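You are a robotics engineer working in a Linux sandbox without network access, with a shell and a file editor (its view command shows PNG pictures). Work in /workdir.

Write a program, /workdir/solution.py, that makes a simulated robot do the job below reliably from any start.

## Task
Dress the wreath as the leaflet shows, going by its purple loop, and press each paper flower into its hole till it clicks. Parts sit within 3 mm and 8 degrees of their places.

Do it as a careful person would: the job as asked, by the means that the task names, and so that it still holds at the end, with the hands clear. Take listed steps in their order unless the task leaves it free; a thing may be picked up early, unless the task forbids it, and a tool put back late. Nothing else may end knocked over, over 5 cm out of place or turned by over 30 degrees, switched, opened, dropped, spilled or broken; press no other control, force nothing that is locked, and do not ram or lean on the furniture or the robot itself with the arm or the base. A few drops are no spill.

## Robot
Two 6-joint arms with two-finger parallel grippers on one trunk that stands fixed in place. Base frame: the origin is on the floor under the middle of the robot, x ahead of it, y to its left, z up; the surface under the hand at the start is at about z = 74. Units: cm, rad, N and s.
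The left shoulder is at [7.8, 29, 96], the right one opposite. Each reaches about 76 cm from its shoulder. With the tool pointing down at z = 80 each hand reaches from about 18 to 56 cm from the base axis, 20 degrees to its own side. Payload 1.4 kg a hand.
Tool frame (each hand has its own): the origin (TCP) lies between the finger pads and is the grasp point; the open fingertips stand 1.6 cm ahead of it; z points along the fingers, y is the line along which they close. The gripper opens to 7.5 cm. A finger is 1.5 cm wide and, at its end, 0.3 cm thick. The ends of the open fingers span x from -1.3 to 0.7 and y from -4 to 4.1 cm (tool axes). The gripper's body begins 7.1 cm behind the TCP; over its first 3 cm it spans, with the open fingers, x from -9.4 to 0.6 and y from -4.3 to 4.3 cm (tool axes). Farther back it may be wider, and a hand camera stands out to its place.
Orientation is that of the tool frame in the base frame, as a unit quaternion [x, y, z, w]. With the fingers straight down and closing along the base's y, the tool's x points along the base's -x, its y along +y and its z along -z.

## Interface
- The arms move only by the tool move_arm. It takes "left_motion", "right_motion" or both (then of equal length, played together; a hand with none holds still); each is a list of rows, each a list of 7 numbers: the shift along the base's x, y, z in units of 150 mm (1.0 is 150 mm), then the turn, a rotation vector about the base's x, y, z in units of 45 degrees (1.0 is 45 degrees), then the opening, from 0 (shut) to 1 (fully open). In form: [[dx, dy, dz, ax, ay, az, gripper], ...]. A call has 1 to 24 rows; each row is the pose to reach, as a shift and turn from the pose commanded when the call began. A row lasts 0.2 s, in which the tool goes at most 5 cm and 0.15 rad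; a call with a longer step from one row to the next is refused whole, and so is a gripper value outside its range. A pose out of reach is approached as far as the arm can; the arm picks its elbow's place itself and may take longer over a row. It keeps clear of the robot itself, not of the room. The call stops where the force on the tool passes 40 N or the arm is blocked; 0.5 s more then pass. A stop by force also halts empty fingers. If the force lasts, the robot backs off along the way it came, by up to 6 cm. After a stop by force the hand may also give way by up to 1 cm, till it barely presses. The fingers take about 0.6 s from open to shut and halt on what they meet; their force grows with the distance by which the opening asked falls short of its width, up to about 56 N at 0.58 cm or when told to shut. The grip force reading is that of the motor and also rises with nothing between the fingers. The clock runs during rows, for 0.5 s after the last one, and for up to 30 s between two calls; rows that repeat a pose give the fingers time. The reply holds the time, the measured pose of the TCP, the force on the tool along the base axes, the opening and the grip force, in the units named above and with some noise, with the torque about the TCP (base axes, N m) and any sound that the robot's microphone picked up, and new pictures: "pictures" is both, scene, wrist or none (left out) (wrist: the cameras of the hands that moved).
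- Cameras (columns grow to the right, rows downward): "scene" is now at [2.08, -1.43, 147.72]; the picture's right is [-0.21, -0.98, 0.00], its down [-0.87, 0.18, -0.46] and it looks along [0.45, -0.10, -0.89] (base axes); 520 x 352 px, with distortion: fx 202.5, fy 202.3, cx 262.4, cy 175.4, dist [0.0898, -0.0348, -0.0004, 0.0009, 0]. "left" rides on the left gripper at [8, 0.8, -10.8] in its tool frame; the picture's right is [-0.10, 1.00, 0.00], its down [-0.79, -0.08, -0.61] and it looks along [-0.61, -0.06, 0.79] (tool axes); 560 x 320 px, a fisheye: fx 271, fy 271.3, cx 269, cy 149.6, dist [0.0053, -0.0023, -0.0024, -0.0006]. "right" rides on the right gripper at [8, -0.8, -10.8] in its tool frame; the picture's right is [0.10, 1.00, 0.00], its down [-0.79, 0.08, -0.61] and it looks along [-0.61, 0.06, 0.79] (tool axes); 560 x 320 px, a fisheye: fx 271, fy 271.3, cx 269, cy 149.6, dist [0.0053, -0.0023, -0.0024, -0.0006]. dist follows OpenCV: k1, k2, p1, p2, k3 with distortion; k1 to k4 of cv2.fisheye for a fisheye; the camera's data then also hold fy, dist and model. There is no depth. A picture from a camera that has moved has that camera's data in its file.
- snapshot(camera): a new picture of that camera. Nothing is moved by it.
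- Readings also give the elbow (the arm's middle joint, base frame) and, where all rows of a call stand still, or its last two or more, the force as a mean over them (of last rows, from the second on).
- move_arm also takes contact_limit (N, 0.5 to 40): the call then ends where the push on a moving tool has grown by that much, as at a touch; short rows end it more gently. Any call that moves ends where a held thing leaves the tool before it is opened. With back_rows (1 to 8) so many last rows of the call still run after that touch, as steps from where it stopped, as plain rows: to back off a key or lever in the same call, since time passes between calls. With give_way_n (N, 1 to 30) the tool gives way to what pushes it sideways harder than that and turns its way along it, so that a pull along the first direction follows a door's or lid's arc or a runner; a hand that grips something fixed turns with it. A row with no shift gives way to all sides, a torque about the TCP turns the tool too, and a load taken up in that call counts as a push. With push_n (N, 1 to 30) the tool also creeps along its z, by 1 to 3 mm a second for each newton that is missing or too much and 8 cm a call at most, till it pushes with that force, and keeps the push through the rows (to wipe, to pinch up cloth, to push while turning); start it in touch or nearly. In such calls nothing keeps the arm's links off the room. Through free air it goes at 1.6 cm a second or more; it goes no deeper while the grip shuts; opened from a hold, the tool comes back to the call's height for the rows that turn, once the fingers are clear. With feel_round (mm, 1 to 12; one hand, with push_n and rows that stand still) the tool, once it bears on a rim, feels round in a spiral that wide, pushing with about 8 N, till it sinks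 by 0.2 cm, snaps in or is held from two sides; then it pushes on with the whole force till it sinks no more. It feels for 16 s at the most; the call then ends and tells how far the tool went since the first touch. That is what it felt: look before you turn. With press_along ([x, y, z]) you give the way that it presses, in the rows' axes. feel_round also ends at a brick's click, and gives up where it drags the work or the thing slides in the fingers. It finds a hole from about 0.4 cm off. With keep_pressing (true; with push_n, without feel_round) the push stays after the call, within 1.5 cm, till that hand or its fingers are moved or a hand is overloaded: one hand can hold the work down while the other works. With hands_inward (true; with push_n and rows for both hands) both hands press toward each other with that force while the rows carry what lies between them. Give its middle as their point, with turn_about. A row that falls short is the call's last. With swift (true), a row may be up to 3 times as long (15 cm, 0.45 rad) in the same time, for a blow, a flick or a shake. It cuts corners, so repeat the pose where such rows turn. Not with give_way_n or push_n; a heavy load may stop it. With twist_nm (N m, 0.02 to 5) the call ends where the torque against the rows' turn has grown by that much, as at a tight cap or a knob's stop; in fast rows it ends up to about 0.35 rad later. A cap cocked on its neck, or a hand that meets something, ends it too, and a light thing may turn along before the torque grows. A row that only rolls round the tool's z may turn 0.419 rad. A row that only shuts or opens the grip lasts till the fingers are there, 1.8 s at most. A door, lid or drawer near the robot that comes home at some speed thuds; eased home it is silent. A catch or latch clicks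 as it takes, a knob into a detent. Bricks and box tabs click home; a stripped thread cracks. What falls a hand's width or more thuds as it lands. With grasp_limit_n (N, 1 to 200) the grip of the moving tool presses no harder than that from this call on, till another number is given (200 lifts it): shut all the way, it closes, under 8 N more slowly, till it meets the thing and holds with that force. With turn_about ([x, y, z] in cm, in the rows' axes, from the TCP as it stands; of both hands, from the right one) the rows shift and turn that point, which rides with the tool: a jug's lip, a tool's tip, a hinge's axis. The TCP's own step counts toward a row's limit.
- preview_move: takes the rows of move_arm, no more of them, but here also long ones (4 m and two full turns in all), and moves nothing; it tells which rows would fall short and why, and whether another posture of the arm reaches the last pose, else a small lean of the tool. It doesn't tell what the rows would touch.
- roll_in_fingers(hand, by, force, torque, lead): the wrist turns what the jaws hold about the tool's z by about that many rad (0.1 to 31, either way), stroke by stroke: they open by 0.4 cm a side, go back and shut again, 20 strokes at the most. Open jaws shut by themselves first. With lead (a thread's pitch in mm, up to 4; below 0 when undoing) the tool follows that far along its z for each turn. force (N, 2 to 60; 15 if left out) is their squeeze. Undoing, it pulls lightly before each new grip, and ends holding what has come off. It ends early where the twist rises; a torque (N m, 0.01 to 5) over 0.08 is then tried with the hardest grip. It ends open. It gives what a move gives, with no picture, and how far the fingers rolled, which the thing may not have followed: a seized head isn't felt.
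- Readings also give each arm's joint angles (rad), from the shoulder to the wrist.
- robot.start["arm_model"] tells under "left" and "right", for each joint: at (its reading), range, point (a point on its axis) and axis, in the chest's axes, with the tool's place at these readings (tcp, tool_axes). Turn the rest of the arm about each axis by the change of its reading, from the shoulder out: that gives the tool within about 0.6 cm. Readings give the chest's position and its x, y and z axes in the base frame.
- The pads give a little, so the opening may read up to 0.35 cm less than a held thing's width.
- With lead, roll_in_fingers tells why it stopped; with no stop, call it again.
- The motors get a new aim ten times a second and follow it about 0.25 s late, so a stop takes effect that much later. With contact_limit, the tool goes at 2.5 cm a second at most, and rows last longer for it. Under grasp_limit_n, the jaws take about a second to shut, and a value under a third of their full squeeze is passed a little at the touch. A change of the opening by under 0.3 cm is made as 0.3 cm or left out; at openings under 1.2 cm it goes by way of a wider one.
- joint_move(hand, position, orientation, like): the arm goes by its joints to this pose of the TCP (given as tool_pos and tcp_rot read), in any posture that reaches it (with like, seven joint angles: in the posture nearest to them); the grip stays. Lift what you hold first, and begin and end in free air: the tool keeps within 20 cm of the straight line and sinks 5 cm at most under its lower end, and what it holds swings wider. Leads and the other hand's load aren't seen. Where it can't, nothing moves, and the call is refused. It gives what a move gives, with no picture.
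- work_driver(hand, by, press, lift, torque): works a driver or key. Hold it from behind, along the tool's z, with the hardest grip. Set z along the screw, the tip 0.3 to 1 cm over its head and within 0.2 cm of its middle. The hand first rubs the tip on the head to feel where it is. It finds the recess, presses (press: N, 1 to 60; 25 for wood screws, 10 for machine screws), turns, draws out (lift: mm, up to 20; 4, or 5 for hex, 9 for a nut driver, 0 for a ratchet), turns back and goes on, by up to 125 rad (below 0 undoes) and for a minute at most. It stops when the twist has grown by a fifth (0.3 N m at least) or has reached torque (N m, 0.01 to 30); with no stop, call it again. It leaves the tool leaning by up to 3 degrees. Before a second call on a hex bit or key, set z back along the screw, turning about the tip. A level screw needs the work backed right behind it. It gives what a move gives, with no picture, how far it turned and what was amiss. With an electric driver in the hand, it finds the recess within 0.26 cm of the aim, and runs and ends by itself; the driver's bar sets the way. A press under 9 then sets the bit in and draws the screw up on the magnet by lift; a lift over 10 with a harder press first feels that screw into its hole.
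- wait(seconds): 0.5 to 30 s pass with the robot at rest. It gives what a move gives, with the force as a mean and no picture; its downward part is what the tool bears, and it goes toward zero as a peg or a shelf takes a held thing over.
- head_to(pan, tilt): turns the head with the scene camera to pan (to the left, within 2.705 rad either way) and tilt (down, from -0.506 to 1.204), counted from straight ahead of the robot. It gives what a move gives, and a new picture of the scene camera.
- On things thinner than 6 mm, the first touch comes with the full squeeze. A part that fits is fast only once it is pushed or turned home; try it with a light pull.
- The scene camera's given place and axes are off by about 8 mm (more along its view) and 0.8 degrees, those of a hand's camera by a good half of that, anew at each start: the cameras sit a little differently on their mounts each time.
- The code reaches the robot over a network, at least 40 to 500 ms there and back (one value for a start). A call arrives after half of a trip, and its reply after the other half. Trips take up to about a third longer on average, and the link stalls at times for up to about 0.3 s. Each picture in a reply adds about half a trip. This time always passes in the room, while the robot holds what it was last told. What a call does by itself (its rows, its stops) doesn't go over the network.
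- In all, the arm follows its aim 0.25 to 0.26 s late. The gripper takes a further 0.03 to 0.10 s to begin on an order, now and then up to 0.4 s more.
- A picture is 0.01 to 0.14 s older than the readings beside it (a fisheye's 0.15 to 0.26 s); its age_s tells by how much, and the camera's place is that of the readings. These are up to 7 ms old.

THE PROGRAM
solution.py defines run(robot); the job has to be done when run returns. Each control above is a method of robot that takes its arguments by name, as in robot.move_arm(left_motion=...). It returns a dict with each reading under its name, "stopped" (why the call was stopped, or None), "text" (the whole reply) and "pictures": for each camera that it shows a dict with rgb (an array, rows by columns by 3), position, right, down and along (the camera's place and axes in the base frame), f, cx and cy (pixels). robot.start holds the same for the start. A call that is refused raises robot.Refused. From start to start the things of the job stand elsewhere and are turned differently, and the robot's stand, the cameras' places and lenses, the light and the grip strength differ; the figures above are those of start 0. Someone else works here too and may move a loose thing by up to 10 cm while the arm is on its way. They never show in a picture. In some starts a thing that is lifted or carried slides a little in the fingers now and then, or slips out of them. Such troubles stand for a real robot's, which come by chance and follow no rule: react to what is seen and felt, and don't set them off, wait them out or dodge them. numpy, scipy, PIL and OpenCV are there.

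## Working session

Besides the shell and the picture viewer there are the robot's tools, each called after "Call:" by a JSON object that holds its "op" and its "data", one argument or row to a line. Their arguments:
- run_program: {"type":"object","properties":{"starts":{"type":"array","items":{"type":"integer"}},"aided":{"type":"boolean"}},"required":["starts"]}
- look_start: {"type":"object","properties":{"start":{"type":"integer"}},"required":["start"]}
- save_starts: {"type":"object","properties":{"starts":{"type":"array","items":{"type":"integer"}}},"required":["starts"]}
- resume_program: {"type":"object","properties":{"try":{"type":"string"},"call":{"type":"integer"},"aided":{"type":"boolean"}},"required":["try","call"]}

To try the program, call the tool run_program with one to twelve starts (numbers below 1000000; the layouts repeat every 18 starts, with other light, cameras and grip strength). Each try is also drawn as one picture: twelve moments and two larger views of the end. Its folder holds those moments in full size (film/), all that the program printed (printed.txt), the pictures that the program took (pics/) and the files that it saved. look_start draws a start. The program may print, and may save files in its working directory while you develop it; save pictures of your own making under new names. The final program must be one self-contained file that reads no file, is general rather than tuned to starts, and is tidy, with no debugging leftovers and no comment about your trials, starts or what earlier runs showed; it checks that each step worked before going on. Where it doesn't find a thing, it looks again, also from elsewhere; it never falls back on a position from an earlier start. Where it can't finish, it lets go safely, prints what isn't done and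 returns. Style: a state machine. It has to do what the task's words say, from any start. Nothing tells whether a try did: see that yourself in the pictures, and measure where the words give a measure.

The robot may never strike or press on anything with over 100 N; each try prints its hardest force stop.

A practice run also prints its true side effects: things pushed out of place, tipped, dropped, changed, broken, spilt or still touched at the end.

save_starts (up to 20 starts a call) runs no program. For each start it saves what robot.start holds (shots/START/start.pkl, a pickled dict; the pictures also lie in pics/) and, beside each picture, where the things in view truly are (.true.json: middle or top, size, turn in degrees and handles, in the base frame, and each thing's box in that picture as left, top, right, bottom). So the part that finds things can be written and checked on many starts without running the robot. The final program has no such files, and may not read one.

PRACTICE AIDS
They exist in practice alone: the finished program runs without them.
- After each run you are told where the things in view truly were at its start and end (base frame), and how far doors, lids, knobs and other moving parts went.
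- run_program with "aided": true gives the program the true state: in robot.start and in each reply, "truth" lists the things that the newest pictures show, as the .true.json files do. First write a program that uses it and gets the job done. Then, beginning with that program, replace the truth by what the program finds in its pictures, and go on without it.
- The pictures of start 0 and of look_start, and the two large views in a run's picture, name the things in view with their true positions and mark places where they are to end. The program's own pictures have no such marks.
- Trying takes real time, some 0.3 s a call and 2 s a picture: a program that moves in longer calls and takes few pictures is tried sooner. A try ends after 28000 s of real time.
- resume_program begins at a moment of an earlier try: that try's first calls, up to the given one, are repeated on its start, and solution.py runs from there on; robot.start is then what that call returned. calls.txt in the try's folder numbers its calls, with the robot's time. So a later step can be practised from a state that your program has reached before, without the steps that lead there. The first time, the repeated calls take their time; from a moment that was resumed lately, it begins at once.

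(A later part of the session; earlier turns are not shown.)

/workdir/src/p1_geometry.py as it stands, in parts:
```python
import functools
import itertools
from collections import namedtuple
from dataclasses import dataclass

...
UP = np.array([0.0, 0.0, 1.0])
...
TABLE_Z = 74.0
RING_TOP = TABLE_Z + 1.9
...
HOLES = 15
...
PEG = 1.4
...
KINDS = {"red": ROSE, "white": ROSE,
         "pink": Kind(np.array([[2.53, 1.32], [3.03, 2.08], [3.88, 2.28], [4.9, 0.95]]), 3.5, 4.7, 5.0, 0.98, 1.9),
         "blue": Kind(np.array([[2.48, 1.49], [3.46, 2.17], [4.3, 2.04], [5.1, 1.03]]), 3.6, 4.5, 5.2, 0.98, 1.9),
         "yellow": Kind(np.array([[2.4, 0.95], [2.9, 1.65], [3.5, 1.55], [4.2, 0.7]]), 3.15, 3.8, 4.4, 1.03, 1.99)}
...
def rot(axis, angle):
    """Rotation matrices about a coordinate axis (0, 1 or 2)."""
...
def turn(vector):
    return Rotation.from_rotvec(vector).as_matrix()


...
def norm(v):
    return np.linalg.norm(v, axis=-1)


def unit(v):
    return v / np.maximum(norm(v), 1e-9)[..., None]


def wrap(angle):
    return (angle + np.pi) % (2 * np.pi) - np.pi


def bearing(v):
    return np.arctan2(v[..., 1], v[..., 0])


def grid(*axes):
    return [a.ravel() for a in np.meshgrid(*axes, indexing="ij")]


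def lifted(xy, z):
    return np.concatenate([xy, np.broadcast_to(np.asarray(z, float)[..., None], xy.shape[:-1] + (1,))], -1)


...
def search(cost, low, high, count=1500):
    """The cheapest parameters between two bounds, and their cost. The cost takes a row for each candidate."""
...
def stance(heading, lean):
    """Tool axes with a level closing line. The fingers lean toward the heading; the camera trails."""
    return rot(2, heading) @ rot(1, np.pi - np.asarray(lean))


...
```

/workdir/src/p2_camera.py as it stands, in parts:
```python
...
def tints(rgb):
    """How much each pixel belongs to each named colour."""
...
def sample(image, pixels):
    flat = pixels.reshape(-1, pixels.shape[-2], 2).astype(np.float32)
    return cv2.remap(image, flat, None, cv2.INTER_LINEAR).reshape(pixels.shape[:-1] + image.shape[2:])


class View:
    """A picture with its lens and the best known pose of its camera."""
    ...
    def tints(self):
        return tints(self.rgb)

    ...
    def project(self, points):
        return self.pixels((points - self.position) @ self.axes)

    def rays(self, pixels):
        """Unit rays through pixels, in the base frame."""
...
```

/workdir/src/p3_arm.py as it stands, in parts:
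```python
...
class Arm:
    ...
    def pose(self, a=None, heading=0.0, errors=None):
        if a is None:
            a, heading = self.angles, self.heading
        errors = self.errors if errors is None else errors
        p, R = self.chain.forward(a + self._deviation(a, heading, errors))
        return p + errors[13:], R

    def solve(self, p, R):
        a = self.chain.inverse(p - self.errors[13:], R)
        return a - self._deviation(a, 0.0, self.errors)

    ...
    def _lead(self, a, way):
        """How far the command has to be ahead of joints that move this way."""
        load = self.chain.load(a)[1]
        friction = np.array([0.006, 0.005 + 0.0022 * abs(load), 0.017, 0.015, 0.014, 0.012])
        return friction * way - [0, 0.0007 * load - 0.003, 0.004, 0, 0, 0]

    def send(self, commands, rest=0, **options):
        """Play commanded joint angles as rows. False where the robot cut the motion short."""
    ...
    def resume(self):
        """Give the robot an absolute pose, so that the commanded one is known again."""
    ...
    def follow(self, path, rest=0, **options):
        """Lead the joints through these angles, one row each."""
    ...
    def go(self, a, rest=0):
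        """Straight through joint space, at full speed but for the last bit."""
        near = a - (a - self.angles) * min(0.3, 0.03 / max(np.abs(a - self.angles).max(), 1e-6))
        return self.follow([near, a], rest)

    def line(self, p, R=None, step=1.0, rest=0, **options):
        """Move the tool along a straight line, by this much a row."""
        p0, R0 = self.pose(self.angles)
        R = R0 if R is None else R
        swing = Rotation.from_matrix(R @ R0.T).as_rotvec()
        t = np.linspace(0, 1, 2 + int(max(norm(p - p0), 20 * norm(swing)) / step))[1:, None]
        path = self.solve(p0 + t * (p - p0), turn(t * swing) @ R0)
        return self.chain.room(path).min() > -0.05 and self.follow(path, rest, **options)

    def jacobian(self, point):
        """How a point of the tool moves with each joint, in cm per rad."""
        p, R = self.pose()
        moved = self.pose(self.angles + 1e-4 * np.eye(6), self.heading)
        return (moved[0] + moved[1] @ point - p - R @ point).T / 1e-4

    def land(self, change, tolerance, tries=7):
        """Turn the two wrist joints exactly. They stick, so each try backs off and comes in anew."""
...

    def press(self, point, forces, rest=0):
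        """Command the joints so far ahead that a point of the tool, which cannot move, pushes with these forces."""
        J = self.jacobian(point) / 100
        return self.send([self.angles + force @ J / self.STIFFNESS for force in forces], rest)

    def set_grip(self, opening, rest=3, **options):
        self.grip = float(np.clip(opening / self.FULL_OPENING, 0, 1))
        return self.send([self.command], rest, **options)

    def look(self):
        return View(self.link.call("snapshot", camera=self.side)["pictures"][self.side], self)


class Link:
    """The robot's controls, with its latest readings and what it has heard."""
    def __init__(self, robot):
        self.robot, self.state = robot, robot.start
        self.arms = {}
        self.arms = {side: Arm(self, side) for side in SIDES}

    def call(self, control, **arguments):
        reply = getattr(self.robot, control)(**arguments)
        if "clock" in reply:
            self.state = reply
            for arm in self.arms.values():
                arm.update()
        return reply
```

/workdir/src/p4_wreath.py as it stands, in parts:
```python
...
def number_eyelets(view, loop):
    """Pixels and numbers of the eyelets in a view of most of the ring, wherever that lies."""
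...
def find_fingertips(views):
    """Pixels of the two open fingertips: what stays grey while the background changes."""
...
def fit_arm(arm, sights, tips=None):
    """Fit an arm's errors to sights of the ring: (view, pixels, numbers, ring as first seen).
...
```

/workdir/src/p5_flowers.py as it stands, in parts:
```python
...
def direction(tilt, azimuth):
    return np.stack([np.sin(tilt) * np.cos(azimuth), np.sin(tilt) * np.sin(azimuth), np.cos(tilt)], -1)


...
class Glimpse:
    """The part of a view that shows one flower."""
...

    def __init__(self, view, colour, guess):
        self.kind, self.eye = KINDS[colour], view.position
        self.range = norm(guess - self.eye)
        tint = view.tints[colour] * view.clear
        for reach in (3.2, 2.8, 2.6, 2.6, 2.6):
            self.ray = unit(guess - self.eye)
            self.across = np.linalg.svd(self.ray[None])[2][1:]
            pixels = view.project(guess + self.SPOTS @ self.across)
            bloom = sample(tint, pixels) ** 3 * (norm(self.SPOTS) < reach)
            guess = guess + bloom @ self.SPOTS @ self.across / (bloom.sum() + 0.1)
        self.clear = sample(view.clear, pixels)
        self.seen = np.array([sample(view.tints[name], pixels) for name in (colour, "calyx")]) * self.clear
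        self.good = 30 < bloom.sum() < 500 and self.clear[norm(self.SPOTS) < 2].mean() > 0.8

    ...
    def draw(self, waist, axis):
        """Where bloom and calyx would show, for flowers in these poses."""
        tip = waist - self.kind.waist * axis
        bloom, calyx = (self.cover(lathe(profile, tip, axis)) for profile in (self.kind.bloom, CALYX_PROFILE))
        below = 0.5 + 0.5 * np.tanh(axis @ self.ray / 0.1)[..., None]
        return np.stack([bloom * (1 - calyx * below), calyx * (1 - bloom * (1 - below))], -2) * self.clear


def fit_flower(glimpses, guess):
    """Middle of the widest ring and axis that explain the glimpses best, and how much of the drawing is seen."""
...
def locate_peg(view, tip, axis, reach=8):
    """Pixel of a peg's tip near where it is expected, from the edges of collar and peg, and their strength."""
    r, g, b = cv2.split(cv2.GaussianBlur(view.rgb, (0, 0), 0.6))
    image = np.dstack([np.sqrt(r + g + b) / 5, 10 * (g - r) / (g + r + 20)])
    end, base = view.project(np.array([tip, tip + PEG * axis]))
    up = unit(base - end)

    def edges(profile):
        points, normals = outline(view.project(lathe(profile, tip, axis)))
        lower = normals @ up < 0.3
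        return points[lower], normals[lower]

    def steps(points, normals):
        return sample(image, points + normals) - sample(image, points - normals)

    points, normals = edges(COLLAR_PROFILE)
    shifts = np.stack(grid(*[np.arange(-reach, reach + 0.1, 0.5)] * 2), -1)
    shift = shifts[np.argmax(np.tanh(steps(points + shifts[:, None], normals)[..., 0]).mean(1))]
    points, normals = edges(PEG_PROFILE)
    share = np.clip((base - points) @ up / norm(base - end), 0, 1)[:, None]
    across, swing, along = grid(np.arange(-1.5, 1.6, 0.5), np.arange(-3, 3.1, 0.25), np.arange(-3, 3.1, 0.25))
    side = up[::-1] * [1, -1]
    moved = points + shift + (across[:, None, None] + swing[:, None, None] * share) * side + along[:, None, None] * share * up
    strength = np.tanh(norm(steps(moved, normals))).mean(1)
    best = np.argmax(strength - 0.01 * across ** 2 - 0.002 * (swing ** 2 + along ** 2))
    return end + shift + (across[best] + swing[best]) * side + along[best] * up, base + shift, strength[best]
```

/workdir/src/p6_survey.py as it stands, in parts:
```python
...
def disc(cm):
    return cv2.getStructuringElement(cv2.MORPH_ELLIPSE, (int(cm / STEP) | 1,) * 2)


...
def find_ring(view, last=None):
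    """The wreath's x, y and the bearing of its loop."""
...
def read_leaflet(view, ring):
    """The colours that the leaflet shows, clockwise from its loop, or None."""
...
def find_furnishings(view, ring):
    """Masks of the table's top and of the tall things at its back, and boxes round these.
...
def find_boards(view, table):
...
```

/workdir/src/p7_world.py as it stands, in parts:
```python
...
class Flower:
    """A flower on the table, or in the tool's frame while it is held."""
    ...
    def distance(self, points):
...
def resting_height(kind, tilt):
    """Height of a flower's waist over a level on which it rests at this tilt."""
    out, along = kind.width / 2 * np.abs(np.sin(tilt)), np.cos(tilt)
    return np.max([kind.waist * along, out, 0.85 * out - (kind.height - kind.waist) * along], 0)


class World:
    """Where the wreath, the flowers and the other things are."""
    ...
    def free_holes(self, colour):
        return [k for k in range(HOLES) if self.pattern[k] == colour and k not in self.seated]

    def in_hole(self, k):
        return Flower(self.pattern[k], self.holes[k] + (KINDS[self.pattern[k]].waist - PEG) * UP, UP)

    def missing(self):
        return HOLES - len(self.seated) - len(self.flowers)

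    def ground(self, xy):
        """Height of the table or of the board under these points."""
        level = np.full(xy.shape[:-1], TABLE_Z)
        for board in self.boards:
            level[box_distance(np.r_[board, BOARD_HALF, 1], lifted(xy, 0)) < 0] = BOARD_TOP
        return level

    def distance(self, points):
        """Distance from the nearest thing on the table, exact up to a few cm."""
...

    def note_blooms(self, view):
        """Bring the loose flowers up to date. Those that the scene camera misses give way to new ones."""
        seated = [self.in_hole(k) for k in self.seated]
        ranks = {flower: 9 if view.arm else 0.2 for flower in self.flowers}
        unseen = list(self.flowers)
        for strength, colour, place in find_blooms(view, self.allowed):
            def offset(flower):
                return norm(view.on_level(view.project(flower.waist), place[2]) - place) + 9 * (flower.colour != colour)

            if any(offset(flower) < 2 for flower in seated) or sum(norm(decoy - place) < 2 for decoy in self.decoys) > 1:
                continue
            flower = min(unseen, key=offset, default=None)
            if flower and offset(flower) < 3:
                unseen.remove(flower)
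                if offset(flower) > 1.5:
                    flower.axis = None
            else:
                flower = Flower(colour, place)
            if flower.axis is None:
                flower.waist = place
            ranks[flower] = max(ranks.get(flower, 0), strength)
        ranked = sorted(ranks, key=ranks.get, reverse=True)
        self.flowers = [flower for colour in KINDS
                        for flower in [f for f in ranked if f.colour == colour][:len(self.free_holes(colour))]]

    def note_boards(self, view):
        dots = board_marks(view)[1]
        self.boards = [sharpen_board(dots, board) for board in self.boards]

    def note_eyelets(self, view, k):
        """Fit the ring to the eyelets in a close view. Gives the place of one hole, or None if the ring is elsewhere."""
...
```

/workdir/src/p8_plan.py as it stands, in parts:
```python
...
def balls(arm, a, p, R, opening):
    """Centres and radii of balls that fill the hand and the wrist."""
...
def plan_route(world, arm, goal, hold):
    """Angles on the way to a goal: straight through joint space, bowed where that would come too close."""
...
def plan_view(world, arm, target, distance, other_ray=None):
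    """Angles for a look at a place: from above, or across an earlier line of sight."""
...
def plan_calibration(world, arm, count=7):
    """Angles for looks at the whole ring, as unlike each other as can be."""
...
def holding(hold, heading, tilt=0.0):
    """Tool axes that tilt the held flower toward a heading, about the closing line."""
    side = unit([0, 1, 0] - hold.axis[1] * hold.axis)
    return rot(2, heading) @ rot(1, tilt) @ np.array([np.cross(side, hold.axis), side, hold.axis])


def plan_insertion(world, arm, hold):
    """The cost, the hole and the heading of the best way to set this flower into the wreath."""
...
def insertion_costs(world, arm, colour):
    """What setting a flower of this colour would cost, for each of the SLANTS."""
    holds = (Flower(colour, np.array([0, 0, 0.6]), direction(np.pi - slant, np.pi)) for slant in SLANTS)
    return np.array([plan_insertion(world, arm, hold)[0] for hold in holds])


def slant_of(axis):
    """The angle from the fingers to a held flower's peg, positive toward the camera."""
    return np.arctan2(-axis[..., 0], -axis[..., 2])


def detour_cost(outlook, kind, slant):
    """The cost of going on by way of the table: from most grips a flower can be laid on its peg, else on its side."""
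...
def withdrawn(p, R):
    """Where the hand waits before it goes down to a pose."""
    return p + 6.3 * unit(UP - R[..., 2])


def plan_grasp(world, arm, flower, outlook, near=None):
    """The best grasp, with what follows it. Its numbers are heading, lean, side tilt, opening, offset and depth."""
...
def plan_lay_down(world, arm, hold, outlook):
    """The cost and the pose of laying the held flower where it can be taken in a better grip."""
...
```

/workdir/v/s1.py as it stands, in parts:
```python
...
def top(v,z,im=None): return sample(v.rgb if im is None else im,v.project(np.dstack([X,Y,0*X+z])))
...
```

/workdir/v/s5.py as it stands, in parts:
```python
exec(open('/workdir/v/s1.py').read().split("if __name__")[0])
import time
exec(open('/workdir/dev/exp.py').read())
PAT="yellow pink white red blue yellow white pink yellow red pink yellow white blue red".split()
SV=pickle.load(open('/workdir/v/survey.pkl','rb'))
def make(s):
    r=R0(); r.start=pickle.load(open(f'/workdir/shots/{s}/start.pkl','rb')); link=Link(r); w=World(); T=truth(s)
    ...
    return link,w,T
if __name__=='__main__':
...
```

```bash
cd /workdir; python3 - <<'E'
p='src/p3_arm.py'; s=open(p).read()
a=s.index('    def go('); b=s.index('    def line(')
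s=s[:a]+'''    def go(self, a, via=(), rest=0):
        """Through joint space, at full speed but for the last bit."""
        last = a - (via[-1] if len(via) else self.angles)
        return self.follow([*via, a - last * min(0.3, 0.03 / max(np.abs(last).max(), 1e-6)), a], rest)

'''+s[b:]
s=s.replace('''        self.robot, self.state = robot, robot.start
        self.arms = {}
''','''        self.robot, self.state = robot, robot.start
        self.clicks = 0
''').replace('''            self.state = reply
''','''            self.state = reply
            self.clicks += bool(re.search(r"heard:.*(snap|click)", reply["text"]))
''')
open(p,'w').write(s)
p='src/p1_geometry.py'; s=open(p).read()
s=s.replace("import itertools\n","import itertools\nimport re\n")
open(p,'w').write(s)
p='src/p5_flowers.py'; s=open(p).read()
s=s.replace("def __init__(self, view, colour, guess):","def __init__(self, view, colour, guess, reaches=(3.2, 2.8, 2.6, 2.6, 2.6)):").replace("for reach in (3.2, 2.8, 2.6, 2.6, 2.6):","for reach in reaches:")
open(p,'w').write(s)
p='src/p7_world.py'; s=open(p).read()
s=s.replace('''            if any(offset(flower) < 2 for flower in seated) or sum(norm(decoy - place) < 2 for decoy in self.decoys) > 1:
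                continue
''','''            if (any(offset(flower) < 2 for flower in seated) or sum(norm((decoy - place)[:2]) < 2 for decoy in self.decoys) > 1
                    or (view.arm and norm(place - view.position) > 40)):
                continue
''')
s=s.replace('''    def note_blooms(self, view):''','''    def settle(self, flower, ray):
        """Draw a flower, as fitted along this line of sight, to the nearest pose in which it can rest."""
        kind, tilt = flower.kind, np.arccos(flower.axis[2])
        rest = min((0, kind.lying, kind.sideways, np.pi), key=lambda rest: abs(rest - tilt))
        level = RING_TOP if norm((self.holes - flower.waist)[:, :2]).min() < 1 else self.ground(flower.waist[None, :2])[0]
        height = level + resting_height(kind, rest) - PEG * (rest == 0 and level > TABLE_Z) - flower.waist[2]
        if abs(rest - tilt) < 0.3:
            flower.axis = direction(rest, bearing(flower.axis))
            flower.waist = flower.waist + ray * 0.6 * height / ray[2] * (abs(height) < 0.9)

    def note_furnishings(self, view):
        table, tall, self.boxes = find_furnishings(view, self.ring)
        self.table = STEP * cv2.distanceTransform(table, cv2.DIST_L2, 3)
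        front = np.roll(table, -int(8 / STEP), 0) * (PLAN[..., 0] < self.ring[0])  # the robot may hide the front edge
        self.allowed = cv2.erode(table | front, disc(3)) > cv2.dilate(tall, disc(2))

    def note_blooms(self, view):''')
s+='''

def see_hold(view, hold):
    """The held flower as the hand's camera shows it, and how clearly its peg shows."""
    p, R = view.arm.pose()
    glimpse = Glimpse(view, hold.colour, p + R @ hold.waist, reaches=[0])

    def moved(x):
        return Flower(hold.colour, hold.waist * [1, 0, 1] + x[:3], turn(x[3:]) @ hold.axis, hold.tries)

    def misses(x):
        flower = moved(x)
        return np.r_[(glimpse.draw(p + R @ flower.waist, R @ flower.axis) - glimpse.seen).ravel(), x * [7, 50, 7, 10, 36, 10]]

    return see_peg(view, moved(least_squares(misses, np.zeros(6), max_nfev=15, ftol=1e-3).x))


def see_peg(view, hold):
    """The held flower with its tip moved onto the line of sight to it, and how clearly the peg shows."""
    p, R = view.arm.pose()
    tip = p + R @ hold.tip
    pixel, strength = locate_peg(view, tip, R @ hold.axis)
    if strength < 0.3:
        return hold, strength
    shift = (view.position + view.rays(pixel) * norm(tip - view.position) - tip) @ R
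    axis = unit(hold.axis - shift * [0, 1, 0] / hold.kind.waist)
    return Flower(hold.colour, hold.tip + shift + hold.kind.waist * axis, axis, hold.tries), strength


def peg_shows(view, hold):
    """Whether the end of the held flower's peg is still in sight."""
    p, R = view.arm.pose()
    pixels = view.project(p + (hold.tip + np.linspace(0.1, 0.4, 4)[:, None] * hold.axis) @ R.T)
    return sample(view.tints["wood"] + view.tints["shade"], pixels).mean() > 0.5


class Probing:
    """Where a hole may lie from where it is seen: ahead along the line of sight, and aside."""

    SPOTS = np.stack(grid(np.arange(-1, 1.01, 0.04), np.arange(-0.4, 0.41, 0.04)), -1)
    CAUGHT = 0.9 / (1 + np.exp(np.minimum((norm(SPOTS[:, None] - SPOTS) - 0.17) / 0.04, 30)))

    def __init__(self):
        self.odds = np.exp(-0.5 * norm(self.SPOTS / [0.35, 0.12]) ** 2)

    def aim(self):
        return self.SPOTS[np.argmax(self.CAUGHT @ self.odds)]

    def missed(self, spot, height, slope):
        """The peg met the ring at this spot. A peg that seems to stop above it is farther from the camera than thought."""
        self.odds *= 1 - self.CAUGHT[norm(self.SPOTS - spot).argmin()]
        self.odds *= 0.1 + np.exp(-0.5 * ((height + 0.15 + slope * self.SPOTS[:, 0]) / 0.15) ** 2)
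'''
open(p,'w').write(s)
p='src/p5_flowers.py'; s=open(p).read()
s=s.replace("    return end + shift + (across[best] + swing[best]) * side + along[best] * up, base + shift, strength[best]","    return end + shift + (across[best] + swing[best]) * side + along[best] * up, strength[best]")
open(p,'w').write(s)
E
cat > src/p9_job.py <<'E'


# ---------------------------------------------------------------- the job

class Job:
    """A state machine. Each state is a method that returns the next one, or None at the end."""

    HEAD_POSES = ((0, 1.05), (0, 0.8), (0.3, 0.95), (-0.3, 0.95))
    PARKED = np.array([1.25, -0.1, 1.5, 1.5, 0, 0])
    GRIP_FORCE = 20
    MOST_TRIES = 8

    def __init__(self, robot):
        self.link, self.world = Link(robot), World()
        self.arms = list(self.link.arms.values())
        self.arm = self.arms[0]
        self.scene_shift = np.zeros(3)
        self.sweeps = 0
        self.flower = self.hold = None
        self.glimpses = []
        self.outlook = self.grasp = self.hole = self.heading = self.clicks = None

    # Steps that the states share.

    def travel(self, arm, goal, rest=3):
        arm.go(goal, plan_route(self.world, arm, goal, self.hold if arm is self.arm else None), rest)
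        return np.abs(arm.angles - goal).max() < 0.1

    def park(self, arm):
        goal = self.PARKED * [arm.sense, 1, 1, 1, 1, 1]
        for _ in range(3):
            if np.abs(arm.angles - goal).max() < 0.1 or self.travel(arm, goal, rest=0):
                return
            self.rise(arm, 6)

    def rise(self, arm, by):
        """Straight up, or up and back where the arm is at full stretch."""
        p, _ = arm.pose()
        back = unit((arm.chain.base - p) * [1, 1, 0])
        return any(arm.line(p + by * (UP + share * back), step=1.5, rest=2) for share in (0, 0.5))

    def scene(self):
        view = View(self.link.call("snapshot", camera="scene")["pictures"]["scene"])
        view.position += self.scene_shift
        return view

    def look_at(self, target, distance, other_ray=None):
        self.travel(self.arm, plan_view(self.world, self.arm, target, distance, other_ray))
        return self.arm.look()

    def update_ring(self, view):
        ring = find_ring(view, self.world.ring)
        if ring is not None:
            if abs(wrap(ring[2] - self.world.ring[2])) < 0.12:
                ring[2] = self.world.ring[2]  # the hands' cameras know it better
            self.world.ring = ring

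    def calibrate(self, arm):
        """Find the arm's errors from looks at the ring. Gives the ring's pose, or None."""
        views = []
        for angles in plan_calibration(self.world, arm):
            self.travel(arm, angles, rest=4)
            views.append(arm.look())
        self.park(arm)
        sights = [(view, *found) for view in views if (found := number_eyelets(view, self.world.ring[2]))]
        if len(sights) < 5:
            return None
        ring, misfit = fit_arm(arm, sights, find_fingertips(views))
        return ring if misfit < 1.8 else None

    def holds(self):
        """Whether the fingers have a bloom between them."""
        return self.arm.opening > self.hold.kind.width - 1.5

    def over(self, point):
        """The tool's pose that holds the flower upright with its tip at a point."""
        R = holding(self.hold, self.heading)
        return point - R @ self.hold.tip, R

    def let_go(self):
        self.hold = None
        self.arm.set_grip(self.arm.opening + 1.1, rest=2)
        self.rise(self.arm, 7)
        return self.survey

    # The states.

    def prepare(self):
        """Find the wreath, read the leaflet and calibrate the arms."""
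        world = self.world
        for arm in self.arms:
            arm.resume()
            self.park(arm)
        for pan, tilt in self.HEAD_POSES:
            view = View(self.link.call("head_to", pan=pan, tilt=tilt)["pictures"]["scene"])
            world.ring = find_ring(view)
            world.pattern = None if world.ring is None else read_leaflet(view, world.ring)
            if world.pattern:
                break
        else:
            print("Could not find the wreath and read the leaflet.")
            return None
        self.link.call("head_to", pan=self.HEAD_POSES[0][0], tilt=self.HEAD_POSES[0][1])
        world.note_furnishings(self.scene())
        shifts = []
        for arm in self.arms:
            for _ in range(3):
                ring = self.calibrate(arm)
                self.update_ring(self.scene())
                if ring is not None:
                    shifts.append(ring[:2] - world.ring[:2])
                    world.ring[2] = ring[2]
                    break
            else:
                print(f"Could not calibrate the {arm.side} arm.")
                return None
        shifts = [shift for shift in shifts if norm(shift) < 3.5]
        self.scene_shift[:2] = np.mean(shifts, 0) if shifts else 0
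        view = self.scene()
        self.update_ring(view)
        world.note_furnishings(view)
        return self.survey

    def survey(self):
        """With the arms out of the way, see where everything is and choose the next flower."""
        world = self.world
        self.hold, self.glimpses = None, []
        for arm in self.arms:
            self.park(arm)
        view = self.scene()
        self.update_ring(view)
        world.boards = find_boards(view, world.table > 0)
        world.note_blooms(view)
        if world.missing() and self.sweeps < 4:
            return self.sweep
        flowers = [flower for flower in world.flowers if flower.tries < self.MOST_TRIES]
        if not flowers:
            return None

        def ranges(points):
            return np.array([norm((points - arm.chain.base)[..., :2]) for arm in self.arms])

        def delay(flower):  # the remote holes come first, while the hand can still lean low over the near ones
            holes = ranges(world.holes[world.free_holes(flower.colour)])
            remotest = holes[:, holes.min(0).argmax()]
            return 0.2 * ranges(flower.waist)[remotest.argmin()] - remotest.min() + 15 * flower.tries - 20 * (flower is self.flower)

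        self.flower = min(flowers, key=delay)
        holes = ranges(world.holes[world.free_holes(self.flower.colour)])
        self.arm = self.arms[np.argmin(np.maximum(ranges(self.flower.waist), 45) + 0.3 * holes.min(1))]
        return self.inspect if self.flower.axis is None else self.plan

    def sweep(self):
        """Look for the flowers that the head cannot see, beginning at the table's front edge."""
        world = self.world
        self.sweeps += 1
        for x, y in ((20, 8), (20, 34), (world.ring[0], 0), (world.ring[0], 30), (world.ring[0] + 16, 25)):
            for self.arm in self.arms:
                if world.missing():
                    world.note_blooms(self.look_at(np.array([x, world.ring[1] + self.arm.sense * y, RING_TOP]), 25))
                    self.park(self.arm)
        return self.survey

    def inspect(self):
        """Find the flower's pose from two close looks."""
        world, flower = self.world, self.flower
        flower.tries += 0.25
        self.glimpses = []
        for _ in range(2):
            view = self.look_at(flower.waist, 17, self.glimpses[0].ray if self.glimpses else None)
            if not self.glimpses:
                world.note_blooms(view)
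                world.note_boards(view)
            self.glimpses.append(Glimpse(view, flower.colour, flower.waist))
            if not self.glimpses[-1].good:
                break
        if self.locate():
            return self.plan
        world.decoys.append(flower.waist)
        world.flowers = [other for other in world.flowers if other is not flower]
        return self.survey

    def locate(self):
        """Fit the flower to the glimpses, true to the last one. False if they show no such flower."""
        flower = self.flower
        if not all(glimpse.good for glimpse in self.glimpses):
            return False
        waist, axis, shifts, likeness = fit_flower(self.glimpses, flower.waist)
        if likeness < 0.6 or norm(shifts).max() > 1.2 or not TABLE_Z < waist[2] < TABLE_Z + 9:
            return False
        flower.waist, flower.axis = waist + shifts[-1], axis
        self.world.settle(flower, self.glimpses[-1].ray)
        return True

    def plan(self):
        """Choose the arm and the grasp."""
        world, flower = self.world, self.flower
        self.outlook = {arm: insertion_costs(world, arm, flower.colour) for arm in self.arms}
        grasps = {arm: plan_grasp(world, arm, flower, self.outlook) for arm in self.arms}
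        arm = min(grasps, key=lambda arm: grasps[arm].cost - 2.5 * (arm is self.arm and bool(self.glimpses)))
        self.grasp = grasps[arm]
        if self.grasp.cost > HOPELESS + 4 * flower.tries:
            flower.tries += 1
            self.flower = None
            return self.survey
        if arm is self.arm and self.glimpses:
            return self.take
        self.park(self.arm)
        self.arm = arm
        return self.inspect if flower.tries < self.MOST_TRIES else self.survey

    def take(self):
        """Look once more from just above the flower, grip it and lift it."""
        world, arm, flower, grasp = self.world, self.arm, self.flower, self.grasp
        arm.grip = min(1.0, grasp.opening / arm.FULL_OPENING)
        arrived = self.travel(arm, arm.solve(withdrawn(grasp.p, grasp.R), grasp.R))
        view, before = arm.look(), flower.waist
        self.glimpses.append(Glimpse(view, flower.colour, before))
        if not self.locate() or norm(flower.waist - before) > 2:
            flower.axis = None
            flower.tries += 0.5
            return self.survey
        world.note_boards(view)
        grasp = plan_grasp(world, arm, flower, self.outlook, near=grasp)
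        arm.grip = min(1.0, grasp.opening / arm.FULL_OPENING)
        if arrived and arm.line(withdrawn(grasp.p, grasp.R), grasp.R) and arm.line(grasp.p, grasp.R, rest=2):
            p, R = arm.pose()
            self.hold = Flower(flower.colour, (flower.waist - p) @ R * [1, 0, 1], flower.axis @ R, flower.tries)
            if norm(p - grasp.p) < 1:
                arm.set_grip(0, rest=6, grasp_limit_n=self.GRIP_FORCE)
                if self.holds():
                    world.flowers.remove(flower)
                    self.rise(arm, 7)
                    return self.carry
        arm.failures.append(arm.solve(grasp.p, grasp.R))
        flower.axis = None
        flower.tries += 1
        return self.let_go()

    def carry(self):
        """See how the flower sits in the fingers, and decide where it goes."""
        if not self.holds():
            return self.let_go()
        self.hold, clarity = see_hold(self.arm.look(), self.hold)
        cost, self.hole, self.heading = plan_insertion(self.world, self.arm, self.hold)
        if cost < detour_cost(self.outlook, self.hold.kind, slant_of(self.hold.axis)) + 1.5 and self.hold.tries < self.MOST_TRIES:
            return self.approach
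        return self.lay_down

    def approach(self):
        """Bring the flower over its hole, and check that neither it nor the wreath has moved."""
        arm, before = self.arm, self.hold
        before.tries += 0.25
        goal = arm.solve(*self.over(self.world.holes[self.hole] + HOVER * UP))
        if not self.travel(arm, goal):
            arm.failures.append(goal)
            before.tries += 1
            return self.carry
        view = arm.look()
        if not self.holds():
            return self.let_go()
        self.hold, clarity = see_hold(view, before)
        if self.hold.axis @ before.axis < np.cos(0.25) or norm(self.hold.waist - before.waist) > 1:
            return self.carry
        return self.thread

    def find_wreath(self):
        """The hole is not where it was: stand aside, and let the head find the wreath."""
        arm, world = self.arm, self.world
        self.hold.tries += 0.75
        self.rise(arm, HOVER)
        aside = lifted(world.ring[:2] + [-4, 34 * arm.sense], TABLE_Z + 13)
        self.travel(arm, arm.solve(aside, stance(bearing(aside - arm.chain.base), 0.3)), rest=0)
        self.update_ring(self.scene())
        return self.carry

    def thread(self):
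        """Set the peg into its hole. It comes down by the shoulder alone, so that the other joints keep their aim."""
        world, arm, probing = self.world, self.arm, Probing()
        self.clicks, hole = self.link.clicks, world.holes[self.hole]
        for _ in range(7):
            swing = arm.jacobian(self.hold.tip)[:, 1]
            if not arm.line(*self.over(hole + 1.1 * swing / swing[2]), step=1.3, rest=2):
                break
            view = arm.look()
            if not self.holds():
                return self.let_go()
            hole = world.note_eyelets(view, self.hole)
            if hole is None:
                return self.find_wreath
            self.hold, clarity = see_peg(view, self.hold)
            if clarity < 0.3:
                break
            sight = hole - view.position
            frame = rot(2, bearing(sight))[:, :2]
            stop = self.stroke(hole + frame @ probing.aim()) - hole
            p, R = arm.pose()
            arm.line(p - (stop[2] + PEG) * UP, step=0.4, rest=2)
            if self.tip()[2] < RING_TOP - 0.55 and not peg_shows(arm.look(), self.hold):
                return self.press
            probing.missed(stop @ frame, stop[2], -sight[2] / norm(sight[:2]))
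            self.rise(arm, hole[2] + 0.8 - self.tip()[2])
        arm.failures.append(arm.angles)
        self.hold.tries += 1
        self.rise(arm, HOVER)
        return self.lay_down

    def tip(self):
        p, R = self.arm.pose()
        return p + R @ self.hold.tip

    def stroke(self, aim):
        """Aim with the wrist and lower the shoulder till the peg is a little past the ring's top. Gives where it stops."""
        arm = self.arm
        for _ in range(2):
            change = np.linalg.solve(arm.jacobian(self.hold.tip)[:, [1, 3, 4]], aim - self.tip())
            arm.land(np.r_[0, 0, 0, change[1:], 0], 0.002)
        arm.dip((aim[2] - 0.7 - self.tip()[2]) / arm.jacobian(self.hold.tip)[2, 1])
        return self.tip()

    def press(self):
        """Press till it clicks. A flower that does not is let go for a moment, so that it stands straight."""
        arm = self.arm
        for _ in range(3):
            for force in (14, 21, 27):
                if self.link.clicks == self.clicks:
                    arm.press(self.hold.tip, -force * np.outer([0.8, 1], UP), rest=3)
            arm.press(self.hold.tip, -np.outer([8, 0], UP), rest=1)
            if self.link.clicks > self.clicks:
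                self.world.seated.add(self.hole)
                return self.let_go()
            arm.set_grip(arm.opening + 0.9, rest=4)
            arm.set_grip(0, rest=6, grasp_limit_n=self.GRIP_FORCE)
        self.flower = self.world.in_hole(self.hole)
        self.flower.tries = self.hold.tries + 1
        self.world.flowers.append(self.flower)
        return self.let_go()

    def lay_down(self):
        """Lay the flower where an arm can take it in a better grip."""
        world, arm, hold = self.world, self.arm, self.hold
        for _ in range(3):
            _, p, R = plan_lay_down(world, arm, hold, self.outlook)
            if self.travel(arm, arm.solve(p + 6.5 * UP, R), rest=1) and (not self.holds() or arm.line(p, R, step=0.8, rest=2)):
                break
            arm.failures.append(arm.solve(p, R))
        if self.holds():
            self.flower = Flower(hold.colour, p + R @ hold.waist, R @ hold.axis, hold.tries + 0.25)
            world.settle(self.flower, -UP)
            world.flowers.append(self.flower)
        return self.let_go()

    def finish(self):
        """Leave the hands empty and clear, and say what is not done."""
        if self.hold:
            self.lay_down()
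        for arm in self.arms:
            self.park(arm)
        left = [k + 1 for k in range(HOLES) if k not in self.world.seated]
        print(f"Not done: holes {left}, counted clockwise from the loop." if left else "Every flower has clicked into its hole.")


def run(robot):
    job = Job(robot)
    state = job.prepare
    for _ in range(600):
        state = state()
        if state is None:
            break
    job.finish()
E
python3 - <<'E'
p='/workdir/src/p3_arm.py'; s=open(p).read()
s=s.replace('''    def press(self, point''','''    def dip(self, angle):
        """Turn the shoulder alone."""
        way = np.eye(6)[1]
        return self.send(self.angles + self._lead(self.angles, way) + np.outer(np.linspace(0, angle, 5), way), rest=2)

    def press(self, point''')
open(p,'w').write(s)
E
cat > v/s6.py <<'E'
# ideal executor: planner only
exec(open('/workdir/v/s5.py').read().split("if __name__")[0])
rng=np.random.default_rng(1)
def sim(s):
    link,w,T=make(s); arms=list(link.arms.values()); sv=SV.get(s)
    v=scene(s); w.boards=[b+np.r_[sv['true'][:2]-sv['ring'][:2],0] for b in sv['boards']]
    if len(w.boards)>1 and norm(w.boards[0][:2]-w.boards[1][:2])<24: w.boards=w.boards[:1]
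    w.table=np.minimum.reduce([PLAN[...,0]-max(w.ring[0]-22,20),63-np.abs(PLAN[...,1]-w.ring[1]),w.ring[0]+45-PLAN[...,0]]).clip(0).astype(np.float32)
    roses=['red','white']*4
    for t in T:
        if 'head' not in t['name']: continue
        col={'peon':'pink','hydr':'blue','chry':'yellow'}.get(t['name'][:4]) or roses.pop(); c=np.array(t['centre']); k=KINDS[col]
        best=None
        for _ in range(30):
            ax=direction(np.radians(t['tilt']),rng.uniform(0,6.3)); f=Flower(col,c+(k.waist-t['size'][2]/2)*ax,ax)
            g=min(w.distance(lifted(f.waist[None,:2],76.1))[0]-k.width/2+.3,w.distance(lifted(f.tip[None,:2],75))[0]-.3)
            if best is None or g>best[0]: best=(g,f)
            if g>0: break
        w.flowers.append(best[1])
    n=0;out=[];relays=0;last=None
    while w.flowers and n<45:
        n+=1
        R_=lambda P:np.array([norm((P-a.chain.base)[...,:2]) for a in arms])
        def delay(f):
            h=R_(w.holes[w.free_holes(f.colour)]); r=h[:,h.min(0).argmax()]; return .2*R_(f.waist)[r.argmin()]-r.min()+15*f.tries-20*(f is last)
        f=min(w.flowers,key=delay); ol={a:insertion_costs(w,a,f.colour) for a in arms}; t0=time.time()
        G={a:plan_grasp(w,a,f,ol) for a in arms}; a=min(G,key=lambda a:G[a].cost); g=G[a]; t1=time.time()
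        tilt=np.degrees(np.arccos(f.axis[2])); hold=Flower(f.colour,(f.waist-g.p)@g.R*[1,0,1],f.axis@g.R)
        c,r=balls(a,a.solve(g.p,g.R),g.p,g.R,g.opening); gap=(w.distance(c)-r)
        d=f'{f.colour[:3]} {f.waist[:2].round()} t{tilt:.0f} {a.side[0]} cost {g.cost:.1f} lean {np.degrees(g.numbers[1]):.0f} side {np.degrees(g.numbers[2]):.0f} sl {np.degrees(slant_of(hold.axis)):.0f} skew {np.degrees(np.arcsin(hold.axis[1])):.0f} d{g.numbers[5]:.1f} gap {gap.min():.2f}@{gap.argmin()}'
        if g.cost>HOPELESS+4*f.tries: f.tries+=1; last=None; out.append((9,d+' POSTPONED')); continue
        w.flowers.remove(f); cost,k,h=plan_insertion(w,a,hold)
        if cost<detour_cost(ol,f.kind,slant_of(hold.axis))+1.5: w.seated.add(k); out.append((g.cost,d+f' -> hole {k} {cost:.1f}'))
        else:
            c,p,R=plan_lay_down(w,a,hold,ol); last=Flower(f.colour,p+R@hold.waist,R@hold.axis,f.tries+.5); tl=np.degrees(np.arccos(last.axis[2])); w.settle(last,-UP); w.flowers.append(last); relays+=1
            out.append((g.cost,d+f' -> lay {last.waist.round()} t{tl:.0f} cost {c:.1f} ({t1-t0:.1f}s {time.time()-t1:.1f}s)'))
    print('==',s,w.ring,'seated',len(w.seated),'relays',relays,'steps',n)
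    for c,d in out:
        if c>float(sys.argv[1]): print('  ',d)
for s in map(int,sys.argv[2:]): sim(s)
E
python3 v/s6.py 0 0 7
```

```text
Traceback (most recent call last):
  File "/workdir/v/s6.py", line 2, in <module>
    exec(open('/workdir/v/s5.py').read().split("if __name__")[0])
    ~~~~^^^^^^^^^^^^^^^^^^^^^^^^^^^^^^^^^^^^^^^^^^^^^^^^^^^^^^^^^
  File "<string>", line 1
    exec(open('/workdir/v/s1.py').read().split("
                                               ^
SyntaxError: unterminated string literal (detected at line 1)
```

```bash
cd /workdir; ls; ls src dev v; wc -l src/*.py; cat v/s6.py; cat dev/mk.sh; cat dev/log.py; cat dev/exp.py
```

```text
__pycache__
dev
pics
runs
shots
solution.py
src
start0
v
dev:
base0.py
base1.py
e1.py
e2.py
e3.py
e4.py
e5.py
e6.py
e7.py
e8.py
e9.py
exp.py
kin0.py
log.py
mk.sh
vis0.py

src:
p1_geometry.py
p2_camera.py
p3_arm.py
p4_wreath.py
p5_flowers.py
p6_survey.py
p7_world.py
p8_plan.py
p9_job.py

v:
a.png
an1.py
an10.py
an11.py
an12.py
an13.py
an14.py
an15.py
an16.py
an17.py
an18.py
an19.py
an2.py
an20.py
an3.py
an4.py
an5.py
an6.py
an7.py
an8.py
an9.py
b.png
load.py
m0.png
m1.png
m2.png
mont.py
pics.py
s0_left.png
s0_right.png
s0_scene.png
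s1.py
s1_left.png
s1_right.png
s1_scene.png
s2.py
s3.py
s4.py
s5.py
s6.py
survey.pkl
tr.py
truth.txt
  200 src/p1_geometry.py
  121 src/p2_camera.py
  187 src/p3_arm.py
   91 src/p4_wreath.py
  111 src/p5_flowers.py
  156 src/p6_survey.py
  212 src/p7_world.py
  235 src/p8_plan.py
  370 src/p9_job.py
 1683 total
# ideal executor: planner only
exec(open('/workdir/v/s5.py').read().split("if __name__")[0])
rng=np.random.default_rng(1)
def sim(s):
    link,w,T=make(s); arms=list(link.arms.values()); sv=SV.get(s)
    v=scene(s); w.boards=[b+np.r_[sv['true'][:2]-sv['ring'][:2],0] for b in sv['boards']]
    if len(w.boards)>1 and norm(w.boards[0][:2]-w.boards[1][:2])<24: w.boards=w.boards[:1]
    w.table=np.minimum.reduce([PLAN[...,0]-max(w.ring[0]-22,20),63-np.abs(PLAN[...,1]-w.ring[1]),w.ring[0]+45-PLAN[...,0]]).clip(0).astype(np.float32)
    roses=['red','white']*4
    for t in T:
        if 'head' not in t['name']: continue
        col={'peon':'pink','hydr':'blue','chry':'yellow'}.get(t['name'][:4]) or roses.pop(); c=np.array(t['centre']); k=KINDS[col]
        best=None
        for _ in range(30):
            ax=direction(np.radians(t['tilt']),rng.uniform(0,6.3)); f=Flower(col,c+(k.waist-t['size'][2]/2)*ax,ax)
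            g=min(w.distance(lifted(f.waist[None,:2],76.1))[0]-k.width/2+.3,w.distance(lifted(f.tip[None,:2],75))[0]-.3)
            if best is None or g>best[0]: best=(g,f)
            if g>0: break
        w.flowers.append(best[1])
    n=0;out=[];relays=0;last=None
    while w.flowers and n<45:
        n+=1
        R_=lambda P:np.array([norm((P-a.chain.base)[...,:2]) for a in arms])
        def delay(f):
            h=R_(w.holes[w.free_holes(f.colour)]); r=h[:,h.min(0).argmax()]; return .2*R_(f.waist)[r.argmin()]-r.min()+15*f.tries-20*(f is last)
        f=min(w.flowers,key=delay); ol={a:insertion_costs(w,a,f.colour) for a in arms}; t0=time.time()
        G={a:plan_grasp(w,a,f,ol) for a in arms}; a=min(G,key=lambda a:G[a].cost); g=G[a]; t1=time.time()
        tilt=np.degrees(np.arccos(f.axis[2])); hold=Flower(f.colour,(f.waist-g.p)@g.R*[1,0,1],f.axis@g.R)
        c,r=balls(a,a.solve(g.p,g.R),g.p,g.R,g.opening); gap=(w.distance(c)-r)
        d=f'{f.colour[:3]} {f.waist[:2].round()} t{tilt:.0f} {a.side[0]} cost {g.cost:.1f} lean {np.degrees(g.numbers[1]):.0f} side {np.degrees(g.numbers[2]):.0f} sl {np.degrees(slant_of(hold.axis)):.0f} skew {np.degrees(np.arcsin(hold.axis[1])):.0f} d{g.numbers[5]:.1f} gap {gap.min():.2f}@{gap.argmin()}'
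        if g.cost>HOPELESS+4*f.tries: f.tries+=1; last=None; out.append((9,d+' POSTPONED')); continue
        w.flowers.remove(f); cost,k,h=plan_insertion(w,a,hold)
        if cost<detour_cost(ol,f.kind,slant_of(hold.axis))+1.5: w.seated.add(k); out.append((g.cost,d+f' -> hole {k} {cost:.1f}'))
        else:
            c,p,R=plan_lay_down(w,a,hold,ol); last=Flower(f.colour,p+R@hold.waist,R@hold.axis,f.tries+.5); tl=np.degrees(np.arccos(last.axis[2])); w.settle(last,-UP); w.flowers.append(last); relays+=1
            out.append((g.cost,d+f' -> lay {last.waist.round()} t{tl:.0f} cost {c:.1f} ({t1-t0:.1f}s {time.time()-t1:.1f}s)'))
    print('==',s,w.ring,'seated',len(w.seated),'relays',relays,'steps',n)
    for c,d in out:
        if c>float(sys.argv[1]): print('  ',d)
for s in map(int,sys.argv[2:]): sim(s)
#!/bin/bash
cd /workdir; cat src/p*.py dev/log.py dev/exp.py "$@" > solution.py; python3 -m py_compile solution.py


# ---------------------------------------------------------------- DEV
import pickle, traceback, time
np.set_printoptions(suppress=True, linewidth=220, precision=2)
class Logged:
    def __init__(s, robot):
        s._r = robot; s.start = robot.start; s.Refused = robot.Refused; s.log = [('start', {}, robot.start)]; s.notes = []
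        s.truth = robot.start.get('truth', [])
    def __getattr__(s, name):
        f = getattr(s._r, name)
        def call(**k):
            try: r = f(**k)
            except s.Refused as e:
                s.note('REFUSED', name, e); raise
            s.log.append((name, k, r))
            if r.get('truth'): s.truth = r['truth']
            return r
        return call
    def note(s, *a):
        s.notes.append(f'{len(s.log)-1}: ' + ' '.join(str(np.round(x, 2)) if isinstance(x, (float, np.ndarray)) else str(x) for x in a))
    def save(s):
        pickle.dump(s.log, open('log.pkl', 'wb')); open('notes.txt', 'w').write('\n'.join(s.notes) + '\n')
def extra(r):
    return [l for l in r['text'].split('\n') if l and not l.startswith(('left_', 'right_', 'chest', 'head pan', 'clock', 'pictures', 'left joints allow', 'right joints allow'))]
def true_ring(W):
    a = np.radians(W['yaw'] + 90); return np.array([W['centre'][0] - .9 * np.cos(a), W['centre'][1] - .9 * np.sin(a), a])
def calibrate_truth(link, R, side):
    arm = link.arms[side]
    W = [t for t in R.start['truth'] if 'leafy' in t['name']][0]; ring = true_ring(W)
    c = np.r_[ring[:2], RING_TOP]; rng = np.random.default_rng(0); n = 3000
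    Rt = stance(bearing(c - arm.chain.base) + rng.uniform(-1.5, 1.5, n), rng.uniform(-.4, .7, n)) @ rot(2, rng.uniform(-.7, .7, n))
    look = unit(arm.mount[1] @ [0, -.25, 1]); p = c - apply(Rt, arm.mount[0] + look * rng.uniform(22, 36, n)[:, None])
    a = arm.solve(p, Rt); cam = p + Rt @ arm.mount[0]
    ok = (arm.chain.room(a) > .15) & (p[:, 2] > 87) & (cam[:, 2] > 88) & (p[:, 0] < ring[0] + 8) & ((Rt @ look)[:, 2] < -.6) & (cam[:, 0] > 18)
    a = a[ok]; ch = [a[np.argmin(norm(a - a.mean(0)))]]
    for _ in range(6): ch.append(a[np.argmax(norm((a[:, None] - np.array(ch)) * [2, 2, 2, 1, 1, .7]).min(1))])
    ch.sort(key=lambda a: a[5]); sights = []; views = []
    for a in ch:
        hop(arm, a, rest=4); v = arm.look(); views.append(v); m = number_eyelets(v, ring[2])
        if m: sights.append((v, *m))
    got, q = fit_arm(arm, sights, find_fingertips(views))
    ring = true_ring(near(R, c, 'leafy'))
    arm.errors[13:15] += ring[:2] - got[:2]
    R.note('calib', side, len(sights), 'q', float(q), 'ring off', (got - ring) * [1, 1, 57.3], np.degrees(arm.errors[:6]), arm.errors[6:9], arm.errors[13:])
    R.note('ERRORS', side, arm.errors.tolist())
    return ring
def hop(arm, a, rest=0):
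    for lift in (0, .15, .3, .45):
        mid = (arm.angles + a) / 2 - [0, lift, lift / 2, -1.5 * lift, 0, 0]
        p, M = arm.chain.forward(np.vstack([np.linspace(arm.angles, mid, 9), np.linspace(mid, a, 9)]))
        z = np.minimum(p[:, 2], (p + M @ arm.mount[0])[:, 2])
        if z.min() > min(85, z[0] - .3, z[-1] - .3): break
    if lift: arm.go(mid)
    return arm.go(a, rest)
def park(link, side):
    arm = link.arms[side]; hop(arm, np.array([1.25 * arm.sense, -.1, 1.5, 1.5, 0, 0]))
def state(link, R, side, tag=''):
    arm = link.arms[side]; p, M = arm.pose(); r = link.state
    R.note(tag, 'p', p, 'lean', float(np.degrees(np.arccos(-M[2, 2]))), 'lag', ((arm.angles - arm.command) * 1000).round().astype(int), 'F', r[side + '_wrist_force'], 'o', r[side + '_opening'], r[side + '_gripper_force'], r['stopped'] or '', extra(r) or '')
def near(R, p, name='head'):
    T = [t for t in R.truth if name in t['name']]
    if not T: return None
    return min(T, key=lambda t: norm(np.array(t['centre']) - p))
def tell(R, p):
    t = near(R, p); W = near(R, p, 'leafy')
    if t: R.note('   truth', t['name'][:5], t['centre'], 'tilt', t['tilt'], 'foot', t['foot_top_z'][0], 'wreath', W and W['centre'][:2], W and W['yaw'])
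    return t
def restore(R, run, call):
    "link as it was after that call of an earlier try"
    L = pickle.load(open(f'/workdir/runs/{run}/log.pkl', 'rb')); now = R.start; R.start = L[0][2]; link = Link(R); R.start = now
    cmd = {s: link.arms[s].chain.forward(link.arms[s].angles) for s in SIDES}
    for name, k, r in L[1:call + 1]:
        if 'clock' in r:
            link.state = r
            for a in link.arms.values(): a.update()
        if name == 'joint_move': cmd[k['hand']] = np.array(k['position']), Rotation.from_quat(k['orientation']).as_matrix()
        for s in SIDES:
            if s + '_motion' in k:
                m = np.array(k[s + '_motion'][-1]); cmd[s] = cmd[s][0] + 15 * m[:3], turn(m[3:6] * np.pi / 4) @ cmd[s][1]; link.arms[s].grip = m[6]
    for s in SIDES: link.arms[s].command = link.arms[s].chain.inverse(*cmd[s])
    for l in open(f'/workdir/runs/{run}/notes.txt'):
        if 'ERRORS' in l: link.arms[l.split()[2]].errors = np.array(eval(l[l.index('['):]))
    R.note('restored', list(now.keys())[-6:], link.state['clock'], now.get('clock'))
    return link
```

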